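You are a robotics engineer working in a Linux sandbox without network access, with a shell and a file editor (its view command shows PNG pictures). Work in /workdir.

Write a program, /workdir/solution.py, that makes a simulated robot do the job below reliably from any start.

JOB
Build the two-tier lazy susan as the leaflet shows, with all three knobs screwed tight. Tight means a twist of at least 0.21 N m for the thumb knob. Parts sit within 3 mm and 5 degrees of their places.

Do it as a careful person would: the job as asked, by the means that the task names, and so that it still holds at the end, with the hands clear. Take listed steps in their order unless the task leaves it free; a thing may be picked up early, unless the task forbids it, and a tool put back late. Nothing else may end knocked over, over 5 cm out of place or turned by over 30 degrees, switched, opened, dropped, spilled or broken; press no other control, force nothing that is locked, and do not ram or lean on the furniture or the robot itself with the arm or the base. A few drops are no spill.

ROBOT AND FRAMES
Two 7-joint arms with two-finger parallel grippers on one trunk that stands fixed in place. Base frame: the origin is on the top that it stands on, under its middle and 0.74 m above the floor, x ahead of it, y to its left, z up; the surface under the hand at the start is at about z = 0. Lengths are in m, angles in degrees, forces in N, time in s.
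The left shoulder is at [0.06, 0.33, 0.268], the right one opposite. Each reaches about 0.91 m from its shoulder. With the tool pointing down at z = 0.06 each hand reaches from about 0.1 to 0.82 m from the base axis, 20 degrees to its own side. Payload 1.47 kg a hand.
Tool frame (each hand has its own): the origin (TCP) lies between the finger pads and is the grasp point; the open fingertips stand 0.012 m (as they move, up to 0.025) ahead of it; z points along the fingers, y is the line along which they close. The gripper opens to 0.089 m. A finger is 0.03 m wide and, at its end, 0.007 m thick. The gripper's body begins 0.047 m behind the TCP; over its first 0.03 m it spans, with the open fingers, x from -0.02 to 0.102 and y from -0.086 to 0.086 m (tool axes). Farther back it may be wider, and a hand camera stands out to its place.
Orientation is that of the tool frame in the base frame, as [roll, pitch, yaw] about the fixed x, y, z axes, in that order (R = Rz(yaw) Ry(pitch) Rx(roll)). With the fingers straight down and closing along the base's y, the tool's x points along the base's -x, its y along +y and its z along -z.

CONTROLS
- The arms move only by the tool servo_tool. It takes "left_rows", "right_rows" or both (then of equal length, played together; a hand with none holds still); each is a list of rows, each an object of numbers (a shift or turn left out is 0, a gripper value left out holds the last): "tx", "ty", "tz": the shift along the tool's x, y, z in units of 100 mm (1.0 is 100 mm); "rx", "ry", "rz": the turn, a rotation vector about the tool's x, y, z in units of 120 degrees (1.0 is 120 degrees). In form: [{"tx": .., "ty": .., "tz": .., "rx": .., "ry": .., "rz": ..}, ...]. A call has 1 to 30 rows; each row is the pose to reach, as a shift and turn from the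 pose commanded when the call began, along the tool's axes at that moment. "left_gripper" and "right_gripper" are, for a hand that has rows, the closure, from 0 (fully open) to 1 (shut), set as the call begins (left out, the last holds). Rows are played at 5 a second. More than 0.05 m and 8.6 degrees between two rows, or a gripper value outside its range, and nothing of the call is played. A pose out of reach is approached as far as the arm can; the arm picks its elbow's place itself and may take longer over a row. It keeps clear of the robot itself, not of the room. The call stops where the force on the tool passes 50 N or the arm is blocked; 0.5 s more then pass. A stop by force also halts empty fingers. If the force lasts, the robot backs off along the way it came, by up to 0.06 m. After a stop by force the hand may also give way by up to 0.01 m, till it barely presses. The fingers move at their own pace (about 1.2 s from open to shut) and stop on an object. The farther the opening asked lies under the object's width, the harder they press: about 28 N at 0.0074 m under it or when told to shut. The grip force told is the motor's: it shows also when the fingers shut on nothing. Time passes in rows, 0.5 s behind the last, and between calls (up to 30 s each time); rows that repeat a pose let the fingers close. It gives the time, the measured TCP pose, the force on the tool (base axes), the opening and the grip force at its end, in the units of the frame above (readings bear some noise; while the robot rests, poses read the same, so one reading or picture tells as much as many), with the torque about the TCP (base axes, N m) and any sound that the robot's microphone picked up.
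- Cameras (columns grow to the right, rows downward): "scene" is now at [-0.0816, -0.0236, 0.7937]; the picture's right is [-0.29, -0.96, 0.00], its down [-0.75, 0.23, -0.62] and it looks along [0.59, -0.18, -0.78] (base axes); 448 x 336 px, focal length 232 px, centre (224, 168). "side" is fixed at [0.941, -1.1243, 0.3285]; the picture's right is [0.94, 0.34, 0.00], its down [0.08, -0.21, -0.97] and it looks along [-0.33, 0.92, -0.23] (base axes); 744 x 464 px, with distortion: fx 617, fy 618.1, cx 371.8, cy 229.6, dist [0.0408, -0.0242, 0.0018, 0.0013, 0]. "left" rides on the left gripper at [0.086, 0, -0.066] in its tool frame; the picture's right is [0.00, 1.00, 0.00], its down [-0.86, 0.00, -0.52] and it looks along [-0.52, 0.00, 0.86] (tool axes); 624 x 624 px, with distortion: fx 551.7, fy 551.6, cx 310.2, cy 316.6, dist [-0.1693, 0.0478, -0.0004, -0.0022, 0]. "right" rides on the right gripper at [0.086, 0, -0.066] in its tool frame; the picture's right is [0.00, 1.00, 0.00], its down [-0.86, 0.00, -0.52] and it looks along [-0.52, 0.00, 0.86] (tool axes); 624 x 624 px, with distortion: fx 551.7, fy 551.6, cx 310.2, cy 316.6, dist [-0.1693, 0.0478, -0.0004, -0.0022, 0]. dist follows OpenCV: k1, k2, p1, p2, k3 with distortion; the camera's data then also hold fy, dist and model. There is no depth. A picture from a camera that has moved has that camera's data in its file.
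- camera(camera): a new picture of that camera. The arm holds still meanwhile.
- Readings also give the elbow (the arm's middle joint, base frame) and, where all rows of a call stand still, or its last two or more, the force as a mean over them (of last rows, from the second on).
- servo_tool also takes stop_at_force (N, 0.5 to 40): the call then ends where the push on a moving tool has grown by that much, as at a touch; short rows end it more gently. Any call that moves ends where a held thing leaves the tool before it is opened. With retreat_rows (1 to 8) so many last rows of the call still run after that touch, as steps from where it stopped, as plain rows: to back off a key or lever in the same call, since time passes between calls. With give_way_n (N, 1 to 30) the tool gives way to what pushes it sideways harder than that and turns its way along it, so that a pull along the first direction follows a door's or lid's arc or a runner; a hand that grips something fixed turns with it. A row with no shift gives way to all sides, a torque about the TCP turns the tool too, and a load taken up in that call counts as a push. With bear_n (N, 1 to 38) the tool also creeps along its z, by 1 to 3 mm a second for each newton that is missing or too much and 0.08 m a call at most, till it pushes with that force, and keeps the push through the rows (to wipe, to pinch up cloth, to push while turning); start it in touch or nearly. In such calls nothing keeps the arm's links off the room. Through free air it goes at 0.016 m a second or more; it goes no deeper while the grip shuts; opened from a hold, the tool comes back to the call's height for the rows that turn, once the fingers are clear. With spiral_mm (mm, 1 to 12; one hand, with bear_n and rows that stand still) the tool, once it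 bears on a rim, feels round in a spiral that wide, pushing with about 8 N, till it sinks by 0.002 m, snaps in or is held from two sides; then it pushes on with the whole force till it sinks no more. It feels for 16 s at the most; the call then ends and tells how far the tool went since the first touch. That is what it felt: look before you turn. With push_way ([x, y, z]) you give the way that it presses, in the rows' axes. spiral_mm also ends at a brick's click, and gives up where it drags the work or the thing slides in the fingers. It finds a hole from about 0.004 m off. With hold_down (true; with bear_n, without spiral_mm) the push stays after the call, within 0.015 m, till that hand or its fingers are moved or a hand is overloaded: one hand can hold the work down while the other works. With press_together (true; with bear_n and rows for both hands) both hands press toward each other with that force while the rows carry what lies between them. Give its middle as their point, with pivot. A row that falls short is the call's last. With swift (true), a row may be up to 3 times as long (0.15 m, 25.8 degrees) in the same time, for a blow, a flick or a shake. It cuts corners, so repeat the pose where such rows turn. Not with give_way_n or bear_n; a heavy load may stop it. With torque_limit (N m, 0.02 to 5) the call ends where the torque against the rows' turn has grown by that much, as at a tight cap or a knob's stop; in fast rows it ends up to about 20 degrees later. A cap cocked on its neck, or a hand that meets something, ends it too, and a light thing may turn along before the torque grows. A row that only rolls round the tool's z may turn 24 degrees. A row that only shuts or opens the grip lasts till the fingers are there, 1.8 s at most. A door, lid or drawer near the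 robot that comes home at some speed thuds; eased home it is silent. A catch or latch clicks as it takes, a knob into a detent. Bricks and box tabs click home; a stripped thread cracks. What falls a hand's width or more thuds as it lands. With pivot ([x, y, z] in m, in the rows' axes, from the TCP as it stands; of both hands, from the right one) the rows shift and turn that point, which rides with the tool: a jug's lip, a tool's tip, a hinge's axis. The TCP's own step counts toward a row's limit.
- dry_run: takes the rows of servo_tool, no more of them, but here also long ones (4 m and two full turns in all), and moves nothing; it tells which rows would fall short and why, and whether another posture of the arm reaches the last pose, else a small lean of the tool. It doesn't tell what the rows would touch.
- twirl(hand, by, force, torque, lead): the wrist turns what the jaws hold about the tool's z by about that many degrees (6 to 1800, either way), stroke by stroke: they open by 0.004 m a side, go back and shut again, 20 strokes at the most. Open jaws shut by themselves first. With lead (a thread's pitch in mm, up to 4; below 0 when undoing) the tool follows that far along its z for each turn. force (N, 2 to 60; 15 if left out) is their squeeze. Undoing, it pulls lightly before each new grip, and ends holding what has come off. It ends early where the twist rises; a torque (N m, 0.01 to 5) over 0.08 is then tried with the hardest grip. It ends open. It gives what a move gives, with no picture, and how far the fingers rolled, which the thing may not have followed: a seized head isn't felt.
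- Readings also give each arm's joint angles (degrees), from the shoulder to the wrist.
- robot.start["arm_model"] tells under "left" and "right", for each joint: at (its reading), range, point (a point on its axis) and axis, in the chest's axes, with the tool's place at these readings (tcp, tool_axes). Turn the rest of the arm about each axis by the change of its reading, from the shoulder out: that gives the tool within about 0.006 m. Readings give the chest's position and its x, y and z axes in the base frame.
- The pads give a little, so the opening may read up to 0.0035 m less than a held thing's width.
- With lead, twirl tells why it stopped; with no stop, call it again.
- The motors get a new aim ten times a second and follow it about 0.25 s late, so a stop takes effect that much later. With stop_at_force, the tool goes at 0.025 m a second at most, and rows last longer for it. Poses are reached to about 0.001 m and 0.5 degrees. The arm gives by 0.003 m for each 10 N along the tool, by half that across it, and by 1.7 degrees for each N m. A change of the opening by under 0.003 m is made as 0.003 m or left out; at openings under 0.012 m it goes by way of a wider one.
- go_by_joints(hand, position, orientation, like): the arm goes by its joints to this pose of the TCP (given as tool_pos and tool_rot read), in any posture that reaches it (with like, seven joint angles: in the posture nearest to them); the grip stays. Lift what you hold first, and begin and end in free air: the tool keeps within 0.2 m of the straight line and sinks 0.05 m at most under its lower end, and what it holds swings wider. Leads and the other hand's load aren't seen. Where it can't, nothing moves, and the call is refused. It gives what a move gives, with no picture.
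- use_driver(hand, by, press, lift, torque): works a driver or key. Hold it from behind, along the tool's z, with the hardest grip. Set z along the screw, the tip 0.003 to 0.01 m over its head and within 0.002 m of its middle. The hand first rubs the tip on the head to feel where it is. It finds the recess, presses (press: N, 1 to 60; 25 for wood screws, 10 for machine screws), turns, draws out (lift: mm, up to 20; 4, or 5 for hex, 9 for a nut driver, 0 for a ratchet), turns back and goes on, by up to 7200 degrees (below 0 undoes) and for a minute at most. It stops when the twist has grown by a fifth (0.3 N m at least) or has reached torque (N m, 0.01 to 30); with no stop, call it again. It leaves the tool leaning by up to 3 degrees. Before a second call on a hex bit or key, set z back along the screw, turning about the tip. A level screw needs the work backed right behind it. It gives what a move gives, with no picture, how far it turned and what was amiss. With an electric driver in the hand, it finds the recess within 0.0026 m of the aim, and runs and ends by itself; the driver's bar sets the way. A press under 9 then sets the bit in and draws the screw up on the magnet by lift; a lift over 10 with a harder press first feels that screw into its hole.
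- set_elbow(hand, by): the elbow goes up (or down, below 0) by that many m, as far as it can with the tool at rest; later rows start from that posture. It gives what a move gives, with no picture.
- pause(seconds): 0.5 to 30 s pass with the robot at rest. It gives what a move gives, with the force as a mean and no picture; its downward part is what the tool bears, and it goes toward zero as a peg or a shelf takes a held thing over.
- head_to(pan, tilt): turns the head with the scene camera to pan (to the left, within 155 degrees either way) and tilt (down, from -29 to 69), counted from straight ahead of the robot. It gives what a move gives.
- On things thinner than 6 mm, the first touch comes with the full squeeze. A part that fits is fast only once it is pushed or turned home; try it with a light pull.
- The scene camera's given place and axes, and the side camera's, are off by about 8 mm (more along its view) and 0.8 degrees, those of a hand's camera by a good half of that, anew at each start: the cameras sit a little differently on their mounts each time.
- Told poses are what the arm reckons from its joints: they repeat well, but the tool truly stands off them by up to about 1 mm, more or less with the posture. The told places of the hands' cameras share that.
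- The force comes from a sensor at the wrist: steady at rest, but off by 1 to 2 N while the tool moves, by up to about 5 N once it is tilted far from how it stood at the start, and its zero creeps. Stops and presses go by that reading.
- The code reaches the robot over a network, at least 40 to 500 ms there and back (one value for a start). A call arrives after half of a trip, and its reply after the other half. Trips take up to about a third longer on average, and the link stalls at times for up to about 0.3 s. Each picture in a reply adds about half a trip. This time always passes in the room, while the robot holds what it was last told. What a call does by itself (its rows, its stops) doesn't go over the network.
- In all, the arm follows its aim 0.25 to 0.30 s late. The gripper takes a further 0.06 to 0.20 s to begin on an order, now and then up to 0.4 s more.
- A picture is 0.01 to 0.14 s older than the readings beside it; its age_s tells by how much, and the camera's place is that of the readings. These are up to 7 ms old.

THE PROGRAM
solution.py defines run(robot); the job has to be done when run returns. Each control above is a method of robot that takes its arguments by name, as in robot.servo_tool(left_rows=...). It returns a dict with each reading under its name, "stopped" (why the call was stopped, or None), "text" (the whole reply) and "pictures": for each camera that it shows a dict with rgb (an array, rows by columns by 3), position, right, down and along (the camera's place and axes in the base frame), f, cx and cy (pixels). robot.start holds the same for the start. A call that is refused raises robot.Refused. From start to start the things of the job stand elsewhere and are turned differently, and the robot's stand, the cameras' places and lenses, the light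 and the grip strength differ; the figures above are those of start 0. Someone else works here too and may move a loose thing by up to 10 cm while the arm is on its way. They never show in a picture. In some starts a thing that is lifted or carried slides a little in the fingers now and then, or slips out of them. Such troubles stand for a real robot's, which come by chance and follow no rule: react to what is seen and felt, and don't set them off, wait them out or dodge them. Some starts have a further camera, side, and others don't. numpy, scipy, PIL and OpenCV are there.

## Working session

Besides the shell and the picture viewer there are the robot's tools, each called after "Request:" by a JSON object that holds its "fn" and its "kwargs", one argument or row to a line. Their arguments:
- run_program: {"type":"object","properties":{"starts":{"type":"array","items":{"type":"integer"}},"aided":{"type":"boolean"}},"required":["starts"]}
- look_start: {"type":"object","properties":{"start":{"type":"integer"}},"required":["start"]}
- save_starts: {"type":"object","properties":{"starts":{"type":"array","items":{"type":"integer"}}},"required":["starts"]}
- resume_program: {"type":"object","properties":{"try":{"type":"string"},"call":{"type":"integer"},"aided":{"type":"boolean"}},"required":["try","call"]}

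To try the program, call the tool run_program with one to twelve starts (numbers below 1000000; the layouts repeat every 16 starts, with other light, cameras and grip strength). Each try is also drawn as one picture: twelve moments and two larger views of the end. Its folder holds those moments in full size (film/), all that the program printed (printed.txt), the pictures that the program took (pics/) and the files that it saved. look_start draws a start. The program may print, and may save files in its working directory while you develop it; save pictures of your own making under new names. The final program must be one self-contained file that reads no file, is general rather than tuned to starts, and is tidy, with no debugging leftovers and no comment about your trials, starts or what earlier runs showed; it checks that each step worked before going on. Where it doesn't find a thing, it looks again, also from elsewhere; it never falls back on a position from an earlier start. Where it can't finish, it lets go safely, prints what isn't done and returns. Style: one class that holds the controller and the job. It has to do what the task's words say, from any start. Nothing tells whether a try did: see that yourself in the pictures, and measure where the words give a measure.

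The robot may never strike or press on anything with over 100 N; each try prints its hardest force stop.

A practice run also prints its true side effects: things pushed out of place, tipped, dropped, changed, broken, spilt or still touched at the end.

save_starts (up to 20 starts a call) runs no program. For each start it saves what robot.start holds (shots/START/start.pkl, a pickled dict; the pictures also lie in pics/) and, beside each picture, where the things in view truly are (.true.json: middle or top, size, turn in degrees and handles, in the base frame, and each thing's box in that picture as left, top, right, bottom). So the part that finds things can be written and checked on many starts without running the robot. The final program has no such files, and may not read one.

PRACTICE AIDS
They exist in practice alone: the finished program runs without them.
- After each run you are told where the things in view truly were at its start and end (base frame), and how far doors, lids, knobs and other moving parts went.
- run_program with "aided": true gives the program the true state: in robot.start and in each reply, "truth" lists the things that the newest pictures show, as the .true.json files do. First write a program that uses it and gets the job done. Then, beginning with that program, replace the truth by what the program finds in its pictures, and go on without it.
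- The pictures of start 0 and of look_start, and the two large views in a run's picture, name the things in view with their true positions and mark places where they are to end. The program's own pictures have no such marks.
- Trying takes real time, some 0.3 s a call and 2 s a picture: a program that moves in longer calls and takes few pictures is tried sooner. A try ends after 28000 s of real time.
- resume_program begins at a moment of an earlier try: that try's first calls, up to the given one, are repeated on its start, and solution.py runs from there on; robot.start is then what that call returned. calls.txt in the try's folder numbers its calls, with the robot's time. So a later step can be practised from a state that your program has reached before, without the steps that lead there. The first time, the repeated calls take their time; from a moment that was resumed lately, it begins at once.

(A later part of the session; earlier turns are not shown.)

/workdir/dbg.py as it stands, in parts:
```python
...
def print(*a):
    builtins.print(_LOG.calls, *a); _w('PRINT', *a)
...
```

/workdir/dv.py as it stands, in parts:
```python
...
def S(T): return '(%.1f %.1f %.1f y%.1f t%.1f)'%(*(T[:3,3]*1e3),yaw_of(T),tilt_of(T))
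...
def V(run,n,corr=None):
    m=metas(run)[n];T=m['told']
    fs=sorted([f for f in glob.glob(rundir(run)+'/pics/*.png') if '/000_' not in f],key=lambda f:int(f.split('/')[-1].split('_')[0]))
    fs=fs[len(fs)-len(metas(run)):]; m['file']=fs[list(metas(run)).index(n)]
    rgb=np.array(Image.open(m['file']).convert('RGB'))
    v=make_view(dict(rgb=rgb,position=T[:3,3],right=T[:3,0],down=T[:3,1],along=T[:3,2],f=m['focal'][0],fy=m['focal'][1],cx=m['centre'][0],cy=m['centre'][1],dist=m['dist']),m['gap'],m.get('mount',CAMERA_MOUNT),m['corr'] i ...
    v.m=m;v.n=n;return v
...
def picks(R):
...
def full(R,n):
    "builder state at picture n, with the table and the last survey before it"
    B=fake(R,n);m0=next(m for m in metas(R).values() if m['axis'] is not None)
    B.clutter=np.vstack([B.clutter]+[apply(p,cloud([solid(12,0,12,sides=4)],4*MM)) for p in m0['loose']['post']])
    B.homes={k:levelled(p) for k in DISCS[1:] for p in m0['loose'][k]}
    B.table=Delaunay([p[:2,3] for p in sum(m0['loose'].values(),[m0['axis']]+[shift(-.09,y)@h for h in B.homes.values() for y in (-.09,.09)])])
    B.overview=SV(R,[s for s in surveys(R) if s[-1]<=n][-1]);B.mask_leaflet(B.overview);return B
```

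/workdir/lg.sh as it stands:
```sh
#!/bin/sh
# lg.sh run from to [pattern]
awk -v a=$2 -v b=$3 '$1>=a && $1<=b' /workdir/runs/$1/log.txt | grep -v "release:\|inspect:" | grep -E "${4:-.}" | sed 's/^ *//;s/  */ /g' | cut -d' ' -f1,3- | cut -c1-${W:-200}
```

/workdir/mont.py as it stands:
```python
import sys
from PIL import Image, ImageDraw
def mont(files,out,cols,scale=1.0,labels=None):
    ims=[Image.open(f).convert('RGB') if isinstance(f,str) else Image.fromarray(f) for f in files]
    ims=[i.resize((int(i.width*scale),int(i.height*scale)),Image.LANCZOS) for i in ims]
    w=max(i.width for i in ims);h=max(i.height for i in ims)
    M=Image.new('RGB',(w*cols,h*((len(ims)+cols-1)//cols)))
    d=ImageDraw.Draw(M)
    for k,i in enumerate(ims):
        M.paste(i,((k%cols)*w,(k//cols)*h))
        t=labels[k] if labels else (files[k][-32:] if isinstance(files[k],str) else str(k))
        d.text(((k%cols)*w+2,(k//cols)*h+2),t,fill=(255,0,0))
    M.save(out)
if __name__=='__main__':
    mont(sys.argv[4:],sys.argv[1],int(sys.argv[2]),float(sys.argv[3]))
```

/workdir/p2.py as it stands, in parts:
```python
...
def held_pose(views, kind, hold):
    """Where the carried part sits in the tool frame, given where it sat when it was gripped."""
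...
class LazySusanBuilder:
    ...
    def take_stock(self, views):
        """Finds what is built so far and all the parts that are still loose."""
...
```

View /workdir/runs/022_start77/film.png

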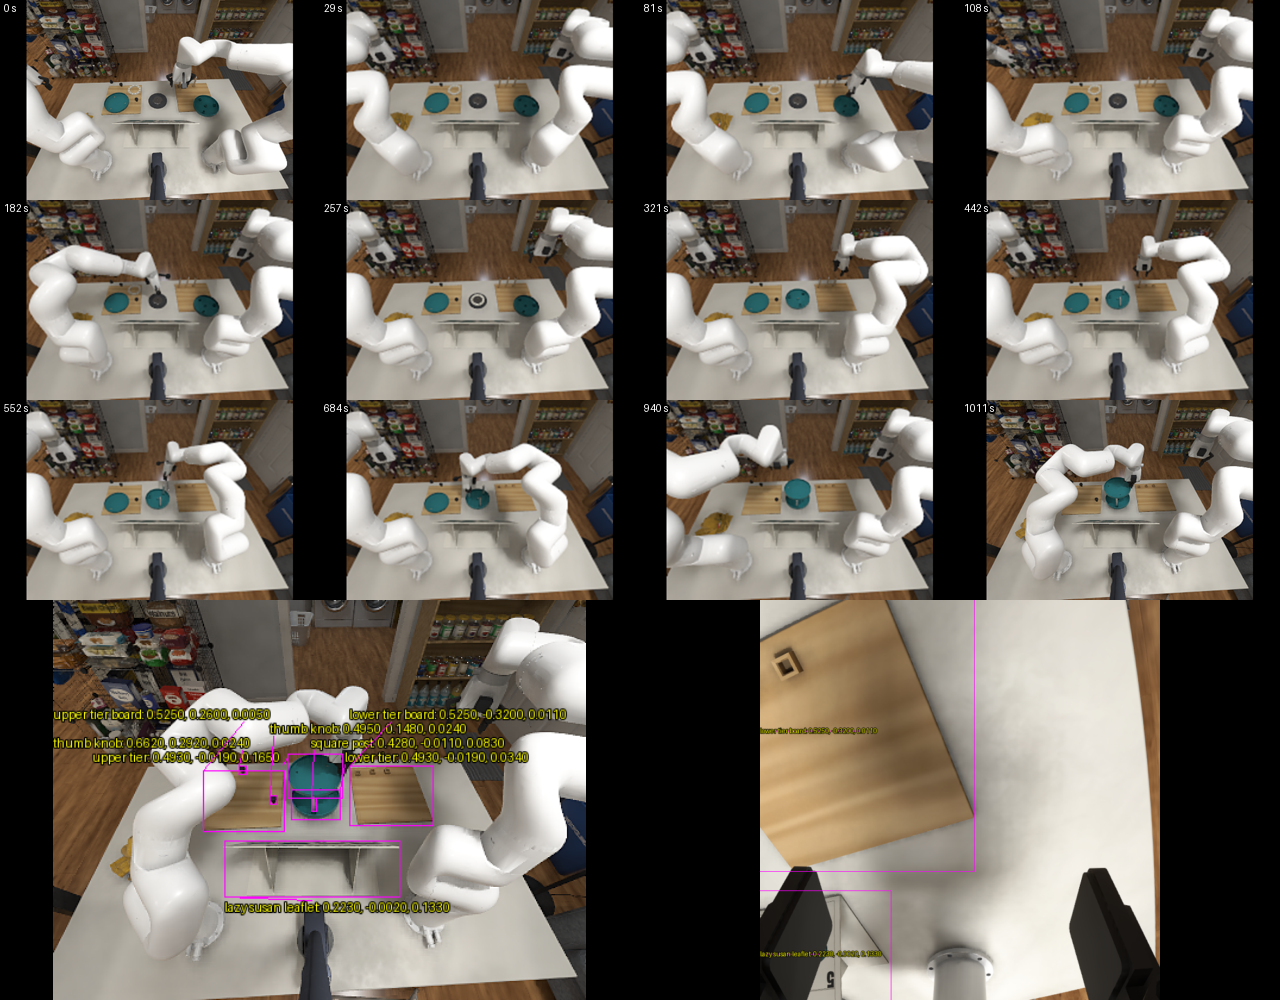

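```bash
cd /workdir && for d in runs/022_*; do echo $d $(tail -1 $d/log.txt | cut -c1-60) $(stat -c '%w %y' $d/log.txt | cut -c12-19,48-55); done; grep -h ' cpu ' runs/0*/log.txt | sort -k4 -n | tail -3; free -m; dmesg 2>/dev/null | tail -5; cat /sys/fs/cgroup/memory.events /sys/fs/cgroup/memory.max /sys/fs/cgroup/memory.peak 2>/dev/null; cat dv.py
```

```text
runs/022_start18 569 1191.5 cpu 75.254037509 07:51:2608:23:40
runs/022_start38 692 1401.9 cpu 150.698264118 07:51:1808:26:47
runs/022_start67 566 1273.4 cpu 169.681672181 07:51:3208:25:32
runs/022_start73 606 1347.9 cpu 84.437890541 07:51:0208:25:40
runs/022_start77 469 1009.2 seat_load: (492.7 -18.2 127.7 y-46.0 t0.0) 07:51:0108:14:43
runs/022_start78 821 2068.4 cpu 151.833475072 07:51:0608:41:17
runs/022_start79 656 1272.0 cpu 104.483570515 07:51:5808:26:09
runs/022_start80 588 1161.7 cpu 149.771826371 07:51:4508:17:46
runs/022_start81 650 1340.2 cpu 67.831380482 07:51:0208:27:41
runs/022_start82 632 1393.8 cpu 117.676081243 07:51:3308:27:40
runs/022_start83 667 1417.7 cpu 115.82353311 07:51:3208:27:08
runs/022_start84 476 1228.8 cpu 415.310249532 07:51:4908:21:00
 890 2231.2 cpu 368.52891242
 476 1228.8 cpu 415.310249532
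 946 2267.0 cpu 778.984494923
               total        used        free      shared  buff/cache   available
Mem:            3984         344        3643          13         236        3640
Swap:              0           0           0
from p1 import *
import pickle,time
from mont import mont
np.set_printoptions(precision=2,suppress=True,linewidth=200)
def load(run,n,corr=np.eye(4)):
    d=pickle.load(open(f'/workdir/runs/{run}/{n}.pkl','rb'));h=list(d['pictures'])[0]
    v=make_view(d['pictures'][h],d[h+'_finger_gap'],CAMERA_MOUNT,corr);v.d=d;v.hand=h
    return v
def draw(v,items,scale=1,crop=None):
    im=v.rgb.copy()
    cs,_=cv2.findContours(1-v.hidden,cv2.RETR_LIST,cv2.CHAIN_APPROX_NONE);cv2.drawContours(im,cs,-1,(0,90,255),1)
    im=cv2.resize(im,None,fx=scale,fy=scale,interpolation=cv2.INTER_CUBIC)
    al=[]
    for m,T in items:
        _,uv,_=model_edges(v,MODELS[m] if isinstance(m,str) else m,inv(v.pose)@T);uv=uv[v.hidden[nearest(v,uv)]==0]; al.append(uv)
        for p in (uv+0.5)*scale-0.5: cv2.circle(im,(int(round(p[0])),int(round(p[1]))),1,(255,0,0),-1)
    if crop and len(np.vstack(al)):
        a=np.vstack(al);c=((a.min(0)+a.max(0))/2*scale)
        im=cv2.getRectSubPix(im,(crop,crop),(float(int(c[0]))+.5,float(int(c[1]))+.5))
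    return im
NAMES={'base':'lazy susan base','ring':'ball ring','post':'square post','knob':'thumb knob'}
def S(T): return '(%.1f %.1f %.1f y%.1f t%.1f)'%(*(T[:3,3]*1e3),yaw_of(T),tilt_of(T))
import glob,json
from PIL import Image
exec(open('/workdir/p2.py').read())
_P={}
def rundir(run):
    return run if run.startswith('/') else sorted(glob.glob(f'/workdir/runs/{run}'))[-1]
def metas(run):
    d=rundir(run)
    if d not in _P:_P[d]={m['n']:m for m in pickle.load(open(d+'/pics.pkl','rb'))}
    return _P[d]
def V(run,n,corr=None):
    m=metas(run)[n];T=m['told']
    fs=sorted([f for f in glob.glob(rundir(run)+'/pics/*.png') if '/000_' not in f],key=lambda f:int(f.split('/')[-1].split('_')[0]))
    fs=fs[len(fs)-len(metas(run)):]; m['file']=fs[list(metas(run)).index(n)]
    rgb=np.array(Image.open(m['file']).convert('RGB'))
    v=make_view(dict(rgb=rgb,position=T[:3,3],right=T[:3,0],down=T[:3,1],along=T[:3,2],f=m['focal'][0],fy=m['focal'][1],cx=m['centre'][0],cy=m['centre'][1],dist=m['dist']),m['gap'],m.get('mount',CAMERA_MOUNT),m['corr'] if corr is None else corr)
    v.m=m;v.n=n;return v
def tline(R,a,b,names):
    last=None
    for n,m in metas(R).items():
        if a<=n<=b and m['truth']:
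            s=' '.join('%s(%.0f %.0f %.0f y%.0f t%s)'%(t['name'].split()[-1][0],*(np.array(t['centre'][:2])*1e3),t['foot_top_z'][0]*1e3,t['yaw'],t['tilt']) for t in m['truth'] if t['name'] in [NAMES.get(k,k) for k in names])
            if s and s!=last: print(n,s,end=' | ');last=s
    print()
def picks(R):
    "yields (kind, origin pose, pre-grasp ns, grip n, carry ns)"
    M=list(metas(R).values())
    for i,m in enumerate(M):
        if m['load'] and not M[i-1]['load']:
            j=i
            while j<len(M) and M[j]['load']: j+=1
            k=i-2
            while 'look_at' not in M[k]['by']: k-=1
            yield m['load']['kind'],m['load']['origin'],[x['n'] for x in M[k:i-1]],M[i-1]['n'],[x['n'] for x in M[i:j]]
def surveys(R):
    "lists of the ten scan views' numbers"
    ns=[n for n,m in metas(R).items() if 'scan' in m['by']]
    return [ns[i:i+10] for i in range(0,len(ns)-9,10)]
def corrs(R):
    return {m['hand']:m['corr'] for m in metas(R).values()}
def SV(R,ns):
    c=corrs(R);return [V(R,n,c[metas(R)[n]['hand']]) for n in ns]
def truths(vs,kind):
    o=[]
    for v in vs:
        for t in v.m['truth'] or []:
            if t['name']==NAMES.get(kind,kind):
                c=np.array(t.get('centre',t.get('top')))
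                if all(norm(c[:2]-p[:2]*MM)>0.004 for p in o): o.append(np.r_[c[:2]*1e3,t['foot_top_z'][0]*1e3,t.get('yaw',0),t.get('tilt',0)])
    return o
RUNS=['011_start2']+['012_start%d'%s for s in (0,1,3,4,7,10)]
def fake(R,n):
    m=metas(R)[n];B=LazySusanBuilder.__new__(LazySusanBuilder)
    B.axis=m['axis'].copy();B.built={k:[min(SEATS[k],key=lambda s:apart(s,p)) for p in v] for k,v in m['built'].items()};B.loose={k:list(v) for k,v in m['loose'].items()};B.hand=m['hand'];B.leaflet=m['leaflet'];B.surveys=0;B.load=None
    B.clutter=leaflet_points(B.leaflet);B.grip=lambda g:None;B.swivels={h:best_swivel(h,B.leaflet) for h in SIDES}
    return B
def full(R,n):
    "builder state at picture n, with the table and the last survey before it"
    B=fake(R,n);m0=next(m for m in metas(R).values() if m['axis'] is not None)
    B.clutter=np.vstack([B.clutter]+[apply(p,cloud([solid(12,0,12,sides=4)],4*MM)) for p in m0['loose']['post']])
    B.homes={k:levelled(p) for k in DISCS[1:] for p in m0['loose'][k]}
    B.table=Delaunay([p[:2,3] for p in sum(m0['loose'].values(),[m0['axis']]+[shift(-.09,y)@h for h in B.homes.values() for y in (-.09,.09)])])
    B.overview=SV(R,[s for s in surveys(R) if s[-1]<=n][-1]);B.mask_leaflet(B.overview);return B
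```

```bash
cd /workdir && W=260 ./lg.sh 022_start80 296 455 | cut -c1-330; echo; W=300 ./lg.sh 022_start84 200 476 | cut -c1-300
```

```text
301 refit [v299 v301] upper tier (537.5 -162.4 128.0 y-14.0 t0.0) 0.009 [ ] [ ] => (537.3 -163.6 128.3 y-14.1 t0.1) T<537.0 -165.0 126.0 y-104.0 t0> 
301 refit [v299 v301] knob (601.3 -179.7 132.0 y-14.1 t0.0) 0.009 => (602.0 -179.9 139.0 y-14.1 t0.0) T<602.0 -181.0 136.0 y3.0 t0> 
301 refit [v299 v301] knob (519.2 -100.1 132.0 y105.9 t0.0) 0.009 => (519.6 -99.9 138.7 y105.9 t0.0) T<520.0 -101.0 136.0 y-23.0 t0> 
301 refit [v299 v301] knob (491.4 -211.0 132.0 y-134.1 t0.0) 0.009 => None T<520.0 -101.0 136.0 y-23.0 t0> 
301 refit [v299 v301] upper tier (537.3 -163.6 128.0 y-14.1 t0.0) 0.009 [ ] [] => (537.4 -163.6 128.3 y-14.3 t0.2) T<537.0 -165.0 126.0 y-104.0 t0> 
301 inspect => None axis (537.4 -163.6 2.0 y-14.3 t0.0) built [(66.0 0.0 137.0 y0.0 t0.0) (-33.0 57.2 136.7 y120.0 t0.0)] 
301 pick: Plan[2.4 left knob at (717.2 218.5 11.2 y0.0 t0.0) tool (711.7 215.3 48.2 y30.0 t165.0) -> (491.2 -210.8 138.0 y-119.3 t0.0) tool (491.1 -204.4 174.9 y-89.3 t165.0)]
304 refit [v304] knob (717.2 218.5 11.2 y0.0 t0.0) => (716.8 218.4 9.0 y0.0 t0.0) T<717.0 217.0 9.0 y-18.0 t0> 
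304 refit [v304] knob (716.8 218.4 9.0 y0.0 t0.0) => (717.1 218.3 9.7 y0.0 t0.0) T<717.0 217.0 9.0 y-18.0 t0> 
306 refit [v304 v306] knob (716.8 218.4 9.0 y0.0 t0.0) => (716.9 217.8 10.6 y-0.0 t0.0) T<717.0 217.0 9.0 y-18.0 t0> 
306 refit [v306] knob (716.9 217.8 10.6 y-0.0 t0.0) => (717.0 217.9 12.1 y0.0 t0.0) T<717.0 217.0 9.0 y-18.0 t0> 
309 steady_force => [-0.4 0.1 0.1] 
313 seat_load: (491.2 -210.8 138.0 y-119.3 t0.0)
314 PRINT Setback: a move was cut short: stopped in row 5 (left hand): the held thing left the tool; the commanded pose is now the measured one
314 let_go:
316 survey:
340 take_stock [v319 v321 v323 v325 v327 v332 v334 v336 v338 v340] => None axis (537.2 -163.9 2.0 y-14.3 t0.0) {ring:[] lower tier:[] post:[] upper tier:[] knob:[(645.6 194.8 26.2 y97.7 t92.5)]} 3s
340 add: knob
345 refit [v343 v345] upper tier (537.2 -163.9 128.0 y-14.3 t0.0) 0.009 [ ] [ ] => (536.6 -164.9 127.0 y-15.0 t0.7) T<537.0 -165.0 126.0 y-104.0 t0> 
345 refit [v343 v345] knob (600.3 -182.0 131.0 y-15.0 t0.0) 0.009 => (601.2 -182.1 136.1 y-15.0 t0.0) T<602.0 -181.0 136.0 y3.0 t0> 
345 refit [v343 v345] knob (519.6 -101.1 131.0 y105.0 t0.0) 0.009 => (519.6 -100.6 137.0 y105.0 t0.0) T<520.0 -101.0 136.0 y-23.0 t0> 
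345 refit [v343 v345] knob (489.9 -211.5 131.0 y-135.0 t0.0) 0.009 => None T<520.0 -101.0 136.0 y-23.0 t0> 
345 refit [v343 v345] upper tier (536.6 -164.9 127.0 y-15.0 t0.0) 0.009 [ ] [] => (536.5 -164.9 127.1 y-15.1 t0.5) T<537.0 -165.0 126.0 y-104.0 t0> 
345 inspect => None axis (536.5 -164.9 1.1 y-15.1 t0.0) built [(66.0 0.0 135.1 y0.0 t0.0) (-33.0 57.2 136.0 y120.0 t0.0)] 
345 regrip: knob (645.6 194.8 26.2 y97.7 t92.5)
345 set_aside: knob (645.6 194.8 26.2 y97.7 t92.5) (500.0 194.8 0.0 y0.0 t0.0)
345 pick: Plan[2.2 left knob at (645.6 194.8 26.2 y97.7 t92.5) tool (653.7 171.2 42.8 y-70.7 t172.4) -> (502.7 197.3 22.1 y64.3 t90.0) tool (514.7 218.2 39.8 y60.0 t175.0)]
350 refit [v350] knob (645.6 194.8 26.2 y97.7 t92.5) => (644.3 194.4 24.6 y93.8 t91.9) T<650.0 179.0 2.0 y-165.0 t94> 
350 refit [v350] knob (644.3 194.4 24.6 y93.8 t91.9) => (644.3 194.4 24.6 y93.4 t91.8) T<650.0 179.0 2.0 y-165.0 t94> 
352 refit [v350 v352] knob (644.3 194.4 24.6 y93.8 t91.9) => (645.4 194.2 26.3 y99.6 t93.1) T<650.0 179.0 2.0 y-165.0 t94> 
352 refit [v352] knob (645.4 194.2 26.3 y99.6 t93.1) => (645.3 194.7 25.9 y100.6 t93.5) T<650.0 179.0 2.0 y-165.0 t94> 
355 steady_force => [-0.3 0.1 -0.1] 
359 put_down: (502.7 197.3 22.1 y64.3 t90.0)
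363 regrip: knob (502.8 197.2 25.6 y133.1 t89.9)
363 set_aside: knob (502.8 197.2 25.6 y133.1 t89.9) (500.0 197.2 0.0 y0.0 t0.0)
363 pick: Plan[7.4 left knob at (502.8 197.2 25.6 y133.1 t89.9) tool (519.5 225.7 43.9 y-119.9 t128.1) -> (510.0 210.0 9.0 y165.0 t0.0) tool (527.6 205.3 42.0 y-15.0 t142.0)]
366 refit [v366] knob (502.8 197.2 25.6 y133.1 t89.9) => (503.4 199.3 24.9 y-124.6 t93.8) T<511.0 211.0 2.0 y-34.0 t94> 
366 refit [v366] knob (503.4 199.3 24.9 y-124.6 t93.8) => (503.6 199.0 25.7 y-124.1 t94.3) T<511.0 211.0 2.0 y-34.0 t94> 
368 refit [v366 v368] knob (503.4 199.3 24.9 y-124.6 t93.8) => (504.4 199.1 24.1 y-124.0 t94.3) T<511.0 211.0 2.0 y-34.0 t94> 
368 refit [v368] knob (504.4 199.1 24.1 y-124.0 t94.3) => (504.7 199.6 26.0 y-123.1 t95.4) T<511.0 211.0 2.0 y-34.0 t94> 
371 steady_force => [-1. -0.2 0.2] 
375 put_down: (510.0 210.0 9.0 y165.0 t0.0)
381 pick: Plan[1.1 right knob at (510.4 210.0 37.8 y165.2 t0.4) tool (510.2 209.8 71.5 y45.2 t179.6) -> (489.8 -211.5 137.1 y134.9 t0.0) tool (489.8 -211.5 170.9 y14.9 t180.0)]
386 refit [v386] knob (510.4 210.0 37.8 y165.2 t0.4) => None T<431.0 302.0 -10.0 y22.0 t70> 
386 PRINT Setback: the knob isn't where it was
386 let_go:
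388 survey:
412 take_stock [v391 v393 v395 v397 v399 v404 v406 v408 v410 v412] => None axis (537.0 -164.5 1.1 y-15.1 t0.0) {ring:[] lower tier:[] post:[] upper tier:[] knob:[(427.9 288.5 9.7 y86.9 t73.1)]} 5s
412 add: knob
419 refit [v417 v419] upper tier (537.0 -164.5 127.1 y-15.1 t0.0) 0.009 [ ] [ ] => (536.6 -164.9 127.3 y-15.1 t0.5) T<537.0 -165.0 126.0 y-104.0 t0> 
419 refit [v417 v419] knob (600.3 -182.2 131.3 y-15.1 t0.0) 0.009 => (601.2 -182.3 136.6 y-15.1 t0.0) T<602.0 -181.0 136.0 y3.0 t0> 
419 refit [v417 v419] knob (519.7 -101.1 131.3 y104.9 t0.0) 0.009 => (519.9 -100.9 137.4 y104.9 t0.0) T<520.0 -101.0 136.0 y-23.0 t0> 
419 refit [v417 v419] knob (489.8 -211.5 131.3 y-135.1 t0.0) 0.009 => None T<520.0 -101.0 136.0 y-23.0 t0> 
419 refit [v417 v419] upper tier (536.6 -164.9 127.3 y-15.1 t0.0) 0.009 [ ] [] => (536.6 -164.9 127.3 y-15.1 t0.5) T<537.0 -165.0 126.0 y-104.0 t0> 
419 inspect => None axis (536.6 -164.9 1.3 y-15.1 t0.0) built [(66.0 0.0 135.3 y0.0 t0.0) (-33.0 57.2 136.1 y120.0 t0.0)] 
419 regrip: knob (427.9 288.5 9.7 y86.9 t73.1)
419 set_aside: knob (427.9 288.5 9.7 y86.9 t73.1) (500.0 288.5 0.0 y0.0 t0.0)
419 PRINT Setback: no hand can take hold of the knob
419 let_go:
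421 survey:
445 take_stock [v424 v426 v428 v430 v432 v437 v439 v441 v443 v445] => None axis (537.1 -164.3 1.3 y-15.1 t0.0) {ring:[] lower tier:[] post:[] upper tier:[] knob:[(427.6 288.0 8.8 y86.8 t72.4)]} 6s
445 add: knob
452 refit [v450 v452] upper tier (537.1 -164.3 127.3 y-15.1 t0.0) 0.009 [ ] [ ] => (536.6 -165.0 127.4 y-15.2 t0.5) T<537.0 -165.0 126.0 y-104.0 t0> 
452 refit [v450 v452] knob (600.3 -182.3 131.4 y-15.2 t0.0) 0.009 => (601.4 -182.4 136.1 y-15.2 t0.0) T<602.0 -181.0 136.0 y3.0 t0> 
452 refit [v450 v452] knob (519.7 -101.2 131.4 y104.8 t0.0) 0.009 => (520.3 -101.0 138.7 y104.8 t0.0) T<520.0 -101.0 136.0 y-23.0 t0> 
452 refit [v450 v452] knob (489.8 -211.5 131.4 y-135.2 t0.0) 0.009 => None T<520.0 -101.0 136.0 y-23.0 t0> 
452 refit [v450 v452] upper tier (536.6 -165.0 127.4 y-15.2 t0.0) 0.009 [ ] [] => (536.6 -165.0 127.4 y-15.3 t0.6) T<537.0 -165.0 126.0 y-104.0 t0> 
452 inspect => None axis (536.6 -165.0 1.4 y-15.3 t0.0) built [(66.0 0.0 134.7 y0.0 t0.0) (-33.0 57.2 137.3 y120.0 t0.0)] 
452 regrip: knob (427.6 288.0 8.8 y86.8 t72.4)
452 set_aside: knob (427.6 288.0 8.8 y86.8 t72.4) (500.0 288.0 0.0 y0.0 t0.0)
452 PRINT Setback: no hand can take hold of the knob
452 let_go:
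454 survey:

200 refit [v198 v200] lower tier (552.4 -53.5 23.9 y0.1 t0.0) 0.009 [ ] [ ] => (552.5 -53.4 22.3 y-0.0 t0.1) T<552.0 -53.0 22.0 y-89.0 t0> 
200 refit [v198 v200] post (618.5 -53.5 26.3 y-0.0 t0.0) 0.009 => None T<519.0 4.0 26.0 y120.0 t0> 
200 refit [v198 v200] post (519.6 3.8 26.3 y120.0 t0.0) 0.009 => (519.5 3.6 26.7 y119.6 t0.0) T<519.0 4.0 26.0 y120.0 t0> 
200 refit [v198 v200] post (519.5 -110.6 26.3 y-120.0 t0.0) 0.009 => None T<531.0 -153.0 -1.0 y82.0 t42> 
200 refit [v198 v200] lower tier (552.5 -53.4 22.3 y-0.0 t0.0) 0.009 [ ] [] => (552.5 -53.4 22.3 y-0.0 t0.1) T<552.0 -53.0 22.0 y-89.0 t0> 
200 inspect => None axis (552.5 -53.4 0.3 y-0.0 t0.0) built [(-33.0 57.2 26.0 y120.0 t0.0)] 
207 refit [v205 v207] lower tier (552.5 -53.4 22.3 y-0.0 t0.0) 0.009 [ ] [ ] => (552.1 -53.9 23.8 y0.2 t0.1) T<552.0 -53.0 22.0 y-89.0 t0> 
207 refit [v205 v207] post (618.1 -53.7 27.8 y0.2 t0.0) 0.009 => None T<519.0 4.0 26.0 y120.0 t0> 
207 refit [v205 v207] post (518.9 3.2 27.8 y120.2 t0.0) 0.009 => (518.8 3.0 28.7 y119.9 t0.0) T<519.0 4.0 26.0 y120.0 t0> 
207 refit [v205 v207] post (519.2 -111.1 27.8 y-119.8 t0.0) 0.009 => None T<531.0 -153.0 -1.0 y82.0 t42> 
207 refit [v205 v207] lower tier (552.1 -53.9 23.8 y0.2 t0.0) 0.009 [ ] [] => (552.0 -53.9 23.8 y0.2 t0.1) T<552.0 -53.0 22.0 y-89.0 t0> 
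207 inspect => None axis (552.0 -53.9 1.8 y0.2 t0.0) built [(-33.0 57.2 26.0 y120.0 t0.0)] 
207 pick: Plan[0.1 right post at (643.2 -350.8 11.0 y10.7 t0.0) tool (643.2 -350.8 106.9 y10.7 t180.0) -> (618.0 -53.7 27.8 y0.2 t0.0) tool (618.0 -53.7 123.7 y0.2 t180.0)]
212 refit [v212] post (643.2 -350.8 11.0 y10.7 t0.0) => (641.9 -349.0 9.4 y5.9 t0.0) T<643.0 -349.0 9.0 y97.0 t0> 
212 refit [v212] post (641.9 -349.0 9.4 y5.9 t0.0) => (641.9 -348.8 9.2 y5.4 t0.0) T<643.0 -349.0 9.0 y97.0 t0> 
214 refit [v212 v214] post (641.9 -349.0 9.4 y5.9 t0.0) => (642.6 -349.8 11.6 y6.1 t0.0) T<643.0 -349.0 9.0 y97.0 t0> 
214 refit [v214] post (642.6 -349.8 11.6 y6.1 t0.0) => (642.0 -349.9 10.6 y6.8 t0.0) T<643.0 -349.0 9.0 y97.0 t0> 
217 steady_force => [-0.5 -0.3 -0.3] 
221 seat_load: (618.0 -53.7 27.8 y0.2 t0.0)
222 PRINT Setback: a move was cut short: stopped in row 8 (right hand): the held thing left the tool; the commanded pose is now the measured one
222 let_go:
224 survey:
248 take_stock [v227 v229 v231 v233 v235 v240 v242 v244 v246 v248] => None axis (552.0 -53.5 1.8 y0.2 t0.0) {ring:[] lower tier:[] post:[(586.4 -329.0 10.0 y10.1 t0.0)] upper tier:[(489.1 309.7 9.9 y28.5 t2.6)] knob:[(621.1 81.4 0.5 y0.0 t0.0) (636.1 374.4 8.1 y0.0 t0.0) (646.3 309.9 8.5 y0.0 t0.0)]
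248 add: post
255 refit [v253 v255] lower tier (552.0 -53.5 23.8 y0.2 t0.0) 0.009 [ ] [ ] => (552.6 -53.2 22.4 y-0.1 t0.1) T<552.0 -53.0 22.0 y-89.0 t0> 
255 refit [v253 v255] post (618.6 -53.3 26.4 y-0.1 t0.0) 0.009 => None T<519.0 4.0 26.0 y120.0 t0> 
255 refit [v253 v255] post (519.6 4.0 26.4 y119.9 t0.0) 0.009 => (519.5 3.8 26.9 y119.8 t0.0) T<519.0 4.0 26.0 y120.0 t0> 
255 refit [v253 v255] post (519.5 -110.3 26.4 y-120.1 t0.0) 0.009 => None T<531.0 -153.0 -1.0 y82.0 t42> 
255 refit [v253 v255] lower tier (552.6 -53.2 22.4 y-0.1 t0.0) 0.009 [ ] [] => (552.6 -53.2 22.4 y-0.1 t0.1) T<552.0 -53.0 22.0 y-89.0 t0> 
255 inspect => None axis (552.6 -53.2 0.4 y-0.1 t0.0) built [(-33.0 57.2 26.0 y120.0 t0.0)] 
262 refit [v260 v262] lower tier (552.6 -53.2 22.4 y-0.1 t0.0) 0.009 [ ] [ ] => (552.2 -54.0 23.8 y0.1 t0.1) T<552.0 -53.0 22.0 y-89.0 t0> 
262 refit [v260 v262] post (618.2 -53.8 27.8 y0.1 t0.0) 0.009 => None T<519.0 4.0 26.0 y120.0 t0> 
262 refit [v260 v262] post (519.0 3.1 27.8 y120.1 t0.0) 0.009 => (519.0 3.0 28.6 y120.3 t0.0) T<519.0 4.0 26.0 y120.0 t0> 
262 refit [v260 v262] post (519.3 -111.2 27.8 y-119.9 t0.0) 0.009 => None T<531.0 -153.0 -1.0 y82.0 t42> 
262 refit [v260 v262] lower tier (552.2 -54.0 23.8 y0.1 t0.0) 0.009 [ ] [] => (552.2 -54.0 23.8 y0.1 t0.1) T<552.0 -53.0 22.0 y-89.0 t0> 
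262 inspect => None axis (552.2 -54.0 1.8 y0.1 t0.0) built [(-33.0 57.2 26.0 y120.0 t0.0)] 
262 pick: Plan[0.1 right post at (586.4 -329.0 10.0 y10.1 t0.0) tool (586.4 -329.0 105.9 y10.1 t180.0) -> (618.2 -53.8 27.8 y0.1 t0.0) tool (618.2 -53.8 123.7 y0.1 t180.0)]
265 refit [v265] post (586.4 -329.0 10.0 y10.1 t0.0) => (585.3 -327.7 9.4 y5.5 t0.0) T<587.0 -327.0 9.0 y96.0 t0> 
265 refit [v265] post (585.3 -327.7 9.4 y5.5 t0.0) => (585.5 -327.9 9.9 y4.9 t0.0) T<587.0 -327.0 9.0 y96.0 t0> 
267 refit [v265 v267] post (585.3 -327.7 9.4 y5.5 t0.0) => (586.1 -328.7 11.9 y4.8 t0.1) T<587.0 -327.0 9.0 y96.0 t0> 
267 refit [v267] post (586.1 -328.7 11.9 y4.8 t0.1) => (585.4 -329.0 10.4 y5.6 t0.1) T<587.0 -327.0 9.0 y96.0 t0> 
270 steady_force => [-0.4 0.1 -0.2] 
274 seat_load: (618.2 -53.8 27.8 y0.1 t0.0)
276 held_pose [v276] post (0.5 -0.0 95.5 y0.1 t180.0) => (0.5 -0.0 95.5 y0.1 t180.0) world (617.5 -54.3 80.5 y-0.0 t0.3)T<617.0 -53.0 78.0 y90.0 t0> 
276 sight_seat v276 => (0.2 3.8 0.0 y-0.4 t0.0) 
278 held_pose [v276 v278] post (0.5 -0.0 95.5 y0.1 t180.0) => (0.5 -0.0 95.5 y0.1 t180.0) world (617.0 -54.2 52.0 y-0.0 t0.3)T<618.0 -53.0 49.0 y90.0 t0> 
278 sight_seat v278 => (-0.2 0.2 0.0 y-0.0 t0.0) 
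280 steady_force => [-0.4 0. -0.4] 
281 lower_load (617.7 -54.0 27.8 y-0.2 t0.0) 0.023 => True 
288 refit [v286 v288] lower tier (551.7 -53.7 23.8 y-0.2 t0.0) 0.009 [ ] [ ] => (552.1 -53.9 23.8 y0.2 t0.1) T<552.0 -53.0 22.0 y-89.0 t0> 
288 refit [v286 v288] post (618.1 -53.7 27.8 y0.2 t0.0) 0.009 => (618.0 -53.4 28.8 y-0.3 t0.1) T<618.0 -52.0 26.0 y90.0 t0> 
288 refit [v286 v288] post (518.9 3.1 27.8 y120.2 t0.0) 0.009 => (519.0 2.9 29.0 y120.0 t0.0) T<519.0 4.0 26.0 y121.0 t0> 
288 refit [v286 v288] post (519.2 -111.2 27.8 y-119.8 t0.0) 0.009 => None T<530.0 -164.0 8.0 y82.0 t60> 
288 refit [v286 v288] lower tier (552.1 -53.9 23.8 y0.2 t0.0) 0.009 [ ] [] => (552.1 -53.9 23.8 y0.3 t0.1) T<552.0 -53.0 22.0 y-89.0 t0> 
288 inspect => None axis (552.1 -53.9 1.8 y0.3 t0.0) built [(66.0 0.0 26.0 y0.0 t0.0) (-33.0 57.2 26.0 y120.0 t0.0)] 
288 PRINT Setback: no loose post was seen
288 let_go:
290 survey:
314 take_stock [v293 v295 v297 v299 v301 v306 v308 v310 v312 v314] => None axis (551.9 -53.4 1.8 y0.3 t0.0) {ring:[] lower tier:[] post:[(523.6 -221.6 37.9 y-134.2 t97.7)] upper tier:[(489.1 310.4 9.6 y28.5 t2.2)] knob:[(621.5 81.6 -1.3 y0.0 t0.0) (645.6 310.8 9.9 y0.0 t0.0) (637.4 375.4 8.4 y0.0 t0
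314 add: post
319 refit [v317 v319] lower tier (551.9 -53.4 23.8 y0.3 t0.0) 0.009 [ ] [ ] => (552.6 -53.4 22.2 y-0.0 t0.3) T<552.0 -53.0 22.0 y-89.0 t0> 
319 refit [v317 v319] post (618.6 -53.4 26.2 y-0.0 t0.0) 0.009 => (619.0 -53.6 25.0 y-0.1 t0.1) T<618.0 -52.0 26.0 y90.0 t0> 
319 refit [v317 v319] post (519.6 3.8 26.2 y120.0 t0.0) 0.009 => (519.4 3.7 26.2 y119.7 t0.1) T<519.0 4.0 26.0 y121.0 t0> 
319 refit [v317 v319] post (519.5 -110.5 26.2 y-120.0 t0.0) 0.009 => None T<530.0 -164.0 8.0 y82.0 t60> 
319 refit [v317 v319] lower tier (552.6 -53.4 22.2 y-0.0 t0.0) 0.009 [ ] [] => (552.5 -53.3 22.2 y-0.1 t0.3) T<552.0 -53.0 22.0 y-89.0 t0> 
319 inspect => None axis (552.5 -53.3 0.2 y-0.1 t0.0) built [(66.0 0.0 26.0 y0.0 t0.0) (-33.0 57.2 26.0 y120.0 t0.0)] 
319 regrip: post (523.6 -221.6 37.9 y-134.2 t97.7)
319 set_aside: post (523.6 -221.6 37.9 y-134.2 t97.7) (500.0 -221.6 0.0 y0.0 t0.0)
319 pick: Plan[4.3 right post at (523.6 -221.6 37.9 y-134.2 t97.7) tool (528.0 -190.2 55.6 y-93.3 t169.8) -> (538.3 -319.1 15.0 y115.4 t90.0) tool (523.8 -293.9 36.9 y-60.0 t180.0)]
324 refit [v324] post (523.6 -221.6 37.9 y-134.2 t97.7) => (519.6 -213.2 43.6 y-129.7 t98.6) T<530.0 -164.0 8.0 y82.0 t60> 
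324 refit [v324] post (519.6 -213.2 43.6 y-129.7 t98.6) => (518.9 -212.7 45.3 y-130.0 t99.7) T<530.0 -164.0 8.0 y82.0 t60> 
326 refit [v324 v326] post (519.6 -213.2 43.6 y-129.7 t98.6) => (514.3 -214.9 49.0 y-132.6 t98.5) T<530.0 -164.0 8.0 y82.0 t60> 
326 refit [v326] post (514.3 -214.9 49.0 y-132.6 t98.5) => (512.1 -214.9 50.0 y-133.7 t98.2) T<530.0 -164.0 8.0 y82.0 t60> 
328 refit [v324 v326 v328] post (514.3 -214.9 49.0 y-132.6 t98.5) => (511.8 -214.0 48.1 y-142.0 t98.3) T<530.0 -164.0 8.0 y82.0 t60> 
328 refit [v328] post (511.8 -214.0 48.1 y-142.0 t98.3) => (511.5 -214.3 49.3 y-131.8 t98.3) T<530.0 -164.0 8.0 y82.0 t60> 
331 steady_force => [-0.1 0.3 -0.4] 
332 PRINT Setback: the fingers met something above the post
332 let_go:
334 survey:
358 take_stock [v337 v339 v341 v343 v345 v350 v352 v354 v356 v358] => None axis (552.4 -53.8 0.2 y-0.1 t0.0) {ring:[] lower tier:[] post:[(523.2 -217.9 15.9 y90.6 t86.1)] upper tier:[(489.0 310.2 8.9 y28.1 t0.1)] knob:[(621.2 81.6 0.1 y0.0 t0.0) (637.2 375.3 9.9 y0.0 t0.0) (645.8 310.8 8.7 y0.0 t0.0
358 add: post
363 refit [v361 v363] lower tier (552.4 -53.8 22.2 y-0.1 t0.0) 0.009 [ ] [ ] => (552.5 -53.5 22.2 y0.0 t0.1) T<552.0 -53.0 22.0 y-89.0 t0> 
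363 refit [v361 v363] post (618.5 -53.5 26.2 y0.0 t0.0) 0.009 => (618.6 -53.3 26.0 y-2.3 t0.0) T<618.0 -52.0 26.0 y90.0 t0> 
363 refit [v361 v363] post (519.4 3.6 26.2 y120.0 t0.0) 0.009 => (519.4 3.4 26.7 y119.8 t0.0) T<519.0 4.0 26.0 y121.0 t0> 
363 refit [v361 v363] post (519.5 -110.7 26.2 y-120.0 t0.0) 0.009 => None T<531.0 -165.0 8.0 y82.0 t61> 
363 refit [v361 v363] lower tier (552.5 -53.5 22.2 y0.0 t0.0) 0.009 [ ] [] => (552.5 -53.5 22.2 y0.0 t0.1) T<552.0 -53.0 22.0 y-89.0 t0> 
363 inspect => None axis (552.5 -53.5 0.2 y0.0 t0.0) built [(66.0 0.0 26.0 y0.0 t0.0) (-33.0 57.2 26.0 y120.0 t0.0)] 
363 regrip: post (523.2 -217.9 15.9 y90.6 t86.1)
363 set_aside: post (523.2 -217.9 15.9 y90.6 t86.1) (500.0 -217.9 0.0 y0.0 t0.0)
363 pick: Plan[2.7 right post at (523.2 -217.9 15.9 y90.6 t86.1) tool (522.6 -190.5 39.7 y-88.8 t176.1) -> (508.3 -220.9 15.0 y-103.5 t90.0) tool (493.8 -246.1 36.9 y60.0 t180.0)]
368 refit [v368] post (523.2 -217.9 15.9 y90.6 t86.1) => (524.7 -215.5 22.4 y48.6 t85.8) T<531.0 -165.0 8.0 y82.0 t61> 
368 refit [v368] post (524.7 -215.5 22.4 y48.6 t85.8) => (525.2 -215.5 23.5 y46.3 t85.7) T<531.0 -165.0 8.0 y82.0 t61> 
370 refit [v368 v370] post (524.7 -215.5 22.4 y48.6 t85.8) => (523.4 -216.1 19.1 y50.8 t85.2) T<531.0 -165.0 8.0 y82.0 t61> 
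370 refit [v370] post (523.4 -216.1 19.1 y50.8 t85.2) => None T<531.0 -165.0 8.0 y82.0 t61> 
370 PRINT Setback: the post isn't where it was
370 let_go:
372 survey:
396 take_stock [v375 v377 v379 v381 v383 v388 v390 v392 v394 v396] => None axis (552.4 -54.1 0.2 y0.0 t0.0) {ring:[] lower tier:[] post:[(401.1 591.2 15.3 y107.3 t5.6)] upper tier:[(489.1 309.8 10.0 y28.6 t2.3)] knob:[(621.5 81.5 -0.1 y0.0 t0.0) (636.4 374.8 8.5 y0.0 t0.0) (646.7 309.5 6.1 y0.0 t0.0
396 add: post
403 refit [v401 v403] lower tier (552.4 -54.1 22.2 y0.0 t0.0) 0.009 [ ] [ ] => (552.5 -53.4 22.4 y0.1 t0.1) T<552.0 -53.0 22.0 y-89.0 t0> 
403 refit [v401 v403] post (618.5 -53.3 26.4 y0.1 t0.0) 0.009 => (618.6 -53.2 26.4 y-2.6 t0.0) T<618.0 -52.0 26.0 y90.0 t0> 
403 refit [v401 v403] post (519.4 3.7 26.4 y120.1 t0.0) 0.009 => (519.3 3.5 27.0 y119.9 t0.0) T<519.0 4.0 26.0 y121.0 t0> 
403 refit [v401 v403] post (519.6 -110.6 26.4 y-119.9 t0.0) 0.009 => None T<531.0 -165.0 8.0 y82.0 t61> 
403 refit [v401 v403] lower tier (552.5 -53.4 22.4 y0.1 t0.0) 0.009 [ ] [] => (552.5 -53.4 22.4 y0.1 t0.1) T<552.0 -53.0 22.0 y-89.0 t0> 
403 inspect => None axis (552.5 -53.4 0.4 y0.1 t0.0) built [(66.0 0.0 26.0 y0.0 t0.0) (-33.0 57.2 26.0 y120.0 t0.0)] 
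405 pick: Plan[2.9 left post at (401.1 591.2 15.3 y107.3 t5.6) tool (406.8 598.6 110.7 y17.1 t174.4) -> (519.6 -110.6 26.4 y60.1 t0.0) tool (519.6 -110.6 122.3 y-29.9 t180.0)]
408 refit [v408] post (401.1 591.2 15.3 y107.3 t5.6) => None T<519.0 4.0 26.0 y121.0 t0> 
408 PRINT Setback: the post isn't where it was
408 let_go:
410 survey:
436 take_stock [v415 v417 v419 v421 v423 v428 v430 v432 v434 v436] => None axis (551.8 -53.3 0.4 y0.1 t0.0) {ring:[] lower tier:[] post:[] upper tier:[(489.2 310.1 9.8 y28.6 t1.8)] knob:[(621.1 81.4 0.5 y0.0 t0.0) (645.8 310.5 10.2 y0.0 t0.0) (635.6 375.2 9.9 y0.0 t0.0)]} 53s
436 add: post
441 refit [v439 v441] lower tier (551.8 -53.3 22.4 y0.1 t0.0) 0.009 [ ] [ ] => (552.0 -53.9 23.9 y0.3 t0.1) T<552.0 -53.0 22.0 y-89.0 t0> 
441 refit [v439 v441] post (618.0 -53.6 27.9 y0.3 t0.0) 0.009 => (618.0 -53.3 29.3 y-0.2 t0.0) T<618.0 -52.0 26.0 y90.0 t0> 
441 refit [v439 v441] post (518.8 3.1 27.9 y120.3 t0.0) 0.009 => (518.9 2.9 29.0 y120.2 t0.0) T<519.0 4.0 26.0 y121.0 t0> 
441 refit [v439 v441] post (519.3 -111.2 27.9 y-119.7 t0.0) 0.009 => None T<531.0 -165.0 8.0 y82.0 t61> 
441 refit [v439 v441] lower tier (552.0 -53.9 23.9 y0.3 t0.0) 0.009 [ ] [] => (552.0 -53.9 23.9 y0.3 t0.1) T<552.0 -53.0 22.0 y-89.0 t0> 
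441 inspect => None axis (552.0 -53.9 1.9 y0.3 t0.0) built [(66.0 0.0 26.0 y0.0 t0.0) (-33.0 57.2 26.0 y120.0 t0.0)] 
441 PRINT Setback: no loose post was seen
441 let_go:
443 survey:
467 take_stock [v446 v448 v450 v452 v454 v459 v461 v463 v465 v467] => None axis (552.1 -53.3 1.9 y0.3 t0.0) {ring:[] lower tier:[] post:[] upper tier:[(488.7 310.0 8.5 y28.2 t0.3)] knob:[(621.2 81.9 0.3 y0.0 t0.0) (637.0 375.4 8.2 y0.0 t0.0) (645.9 311.3 7.9 y0.0 t0.0)]} 55s
467 add: post
472 refit [v470 v472] lower tier (552.1 -53.3 23.9 y0.3 t0.0) 0.009 [ ] [ ] => (552.4 -53.2 22.2 y0.0 t0.1) T<552.0 -53.0 22.0 y-89.0 t0> 
472 refit [v470 v472] post (618.4 -53.1 26.2 y0.0 t0.0) 0.009 => (618.7 -53.0 26.0 y-3.6 t0.0) T<618.0 -52.0 26.0 y90.0 t0> 
472 refit [v470 v472] post (519.4 4.0 26.2 y120.0 t0.0) 0.009 => (519.2 3.8 26.4 y119.5 t0.0) T<519.0 4.0 26.0 y121.0 t0> 
472 refit [v470 v472] post (519.4 -110.3 26.2 y-120.0 t0.0) 0.009 => None T<531.0 -165.0 8.0 y82.0 t61> 
472 refit [v470 v472] lower tier (552.4 -53.2 22.2 y0.0 t0.0) 0.009 [ ] [] => (552.4 -53.2 22.2 y0.0 t0.1) T<552.0 -53.0 22.0 y-89.0 t0> 
472 inspect => None axis (552.4 -53.2 0.2 y0.0 t0.0) built [(66.0 0.0 26.0 y0.0 t0.0) (-33.0 57.2 26.0 y120.0 t0.0)] 
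472 PRINT Setback: no loose post was seen
472 let_go:
476 PRINT Not done: fit each post; fit each upper tier; fit each knob; tighten knob 1; tighten knob 2; tighten knob 3; check the knobs
476 cpu 415.310249532
```

```bash
cd /workdir && awk '$1>=374 && $1<=381' runs/022_start80/moves.txt | cut -c1-330; cat > t53.py <<'E'
from dv import *
import tracemalloc,resource
R='022_start77'
v=V(R,414);print('rss',resource.getrusage(0).ru_maxrss/1e3)
tracemalloc.start();t=time.time()
p=held_pose([v],'upper tier',v.m['load']['gripped']);print(S(p),time.time()-t,tracemalloc.get_traced_memory()[1]/1e6,resource.getrusage(0).ru_maxrss/1e3)
tracemalloc.reset_peak();B=full(R,448);B.take_stock(B.overview);print('stock',np.array(tracemalloc.get_traced_memory())/1e6)
for k,o,pre,g,car in picks(R):
    tracemalloc.reset_peak();v=V(R,car[0]);a=tracemalloc.get_traced_memory()[0];held_pose([v],k,v.m['load']['gripped']);print(k,(tracemalloc.get_traced_memory()[1]-a)/1e6)
E
python3 t53.py
```

```text
 375  796.4 servo l n9 {'at_force': 12} pos [0.5213, 0.2292, 0.0669] rot [179.0, -56.7, -118.4] F [-1.0, -0.6, -0.4] M [0.04, -0.09, 0.08] gap 0.0275 gf 23.9 j [-26, 42, 23, 99, 30, 79, -139]  
 376  801.8 servo l n24  pos [0.5279, 0.2052, 0.071] rot [-179.6, 37.5, -14.3] F [-0.6, -0.2, -0.4] M [0.04, -0.04, -0.02] gap 0.0259 gf 0.4 j [18, 45, -4, 78, 2, 94, -1]  
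 377  802.3 servo l n29 {'at_force': 3.5} pos [0.5281, 0.2051, 0.071] rot [-179.7, 37.4, -14.3] F [-0.4, -0.4, -0.3] M [0.06, -0.02, -0.02] gap 0.0 gf 13.2 j [18, 45, -4, 78, 2, 94, -1] stopped in row 1 (left hand): the held thing left the tool; the commanded pose is now the measured one {'stopped in row 1 (left hand)': 'the hel
 378  804.1 servo l n1 {'_gripper': 0.57} pos [0.5277, 0.2052, 0.0711] rot [-179.7, 37.5, -14.3] F [-0.5, -0.1, -0.6] M [0.03, -0.01, 0.0] gap 0.0387 gf 0.1 j [18, 45, -4, 78, 2, 94, -1]  
 379  807.0 servo l n11 {'at_force': 12} pos [0.5278, 0.2052, 0.1108] rot [-179.7, 37.5, -14.3] F [-0.5, -0.3, -0.4] M [0.04, -0.04, -0.03] gap 0.0387 gf 0.0 j [18, 42, -4, 76, 2, 99, -1]  
 380  810.4 servo l n13  pos [0.5403, 0.5006, 0.3197] rot [179.9, -0.1, 19.6] F [-0.1, -0.1, -0.2] M [0.02, -0.02, -0.02] gap 0.0387 gf 0.0 j [0, 6, -20, 95, 2, 79, -2]  
 381  811.7 go_by l n0  pos [0.5401, 0.5007, 0.3201] rot [180.0, -0.1, 19.6] F [-0.4, 0.1, 0.0] M [-0.02, -0.05, -0.01] gap 0.0387 gf 0.0 j [-20, 6, 0, 95, 0, 79, 0]  
rss 240.592
(0.2 92.1 33.7 y74.9 t177.7) 0.45314955711364746 236.745555 468.208
stock [ 97.77 162.71]
ring 453.246637
lower tier 534.70502
post 10.526163
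post 10.526115
post 10.526012
upper tier 236.737622
upper tier 236.737666
upper tier 236.737869
```

```bash
cd /workdir && cat mont.py; python3 - <<'E'
from dv import *
ims=[V('022_start84',n).rgb for n in (293,295,317,324)]+[V('022_start80',n).rgb for n in (406,408)]
Image.fromarray(np.vstack([np.hstack([cv2.resize(i,(500,500)) for i in ims[k:k+3]]) for k in (0,3)])).save('o.png')
E
```

```text
import sys
from PIL import Image, ImageDraw
def mont(files,out,cols,scale=1.0,labels=None):
    ims=[Image.open(f).convert('RGB') if isinstance(f,str) else Image.fromarray(f) for f in files]
    ims=[i.resize((int(i.width*scale),int(i.height*scale)),Image.LANCZOS) for i in ims]
    w=max(i.width for i in ims);h=max(i.height for i in ims)
    M=Image.new('RGB',(w*cols,h*((len(ims)+cols-1)//cols)))
    d=ImageDraw.Draw(M)
    for k,i in enumerate(ims):
        M.paste(i,((k%cols)*w,(k//cols)*h))
        t=labels[k] if labels else (files[k][-32:] if isinstance(files[k],str) else str(k))
        d.text(((k%cols)*w+2,(k//cols)*h+2),t,fill=(255,0,0))
    M.save(out)
if __name__=='__main__':
    mont(sys.argv[4:],sys.argv[1],int(sys.argv[2]),float(sys.argv[3]))
```

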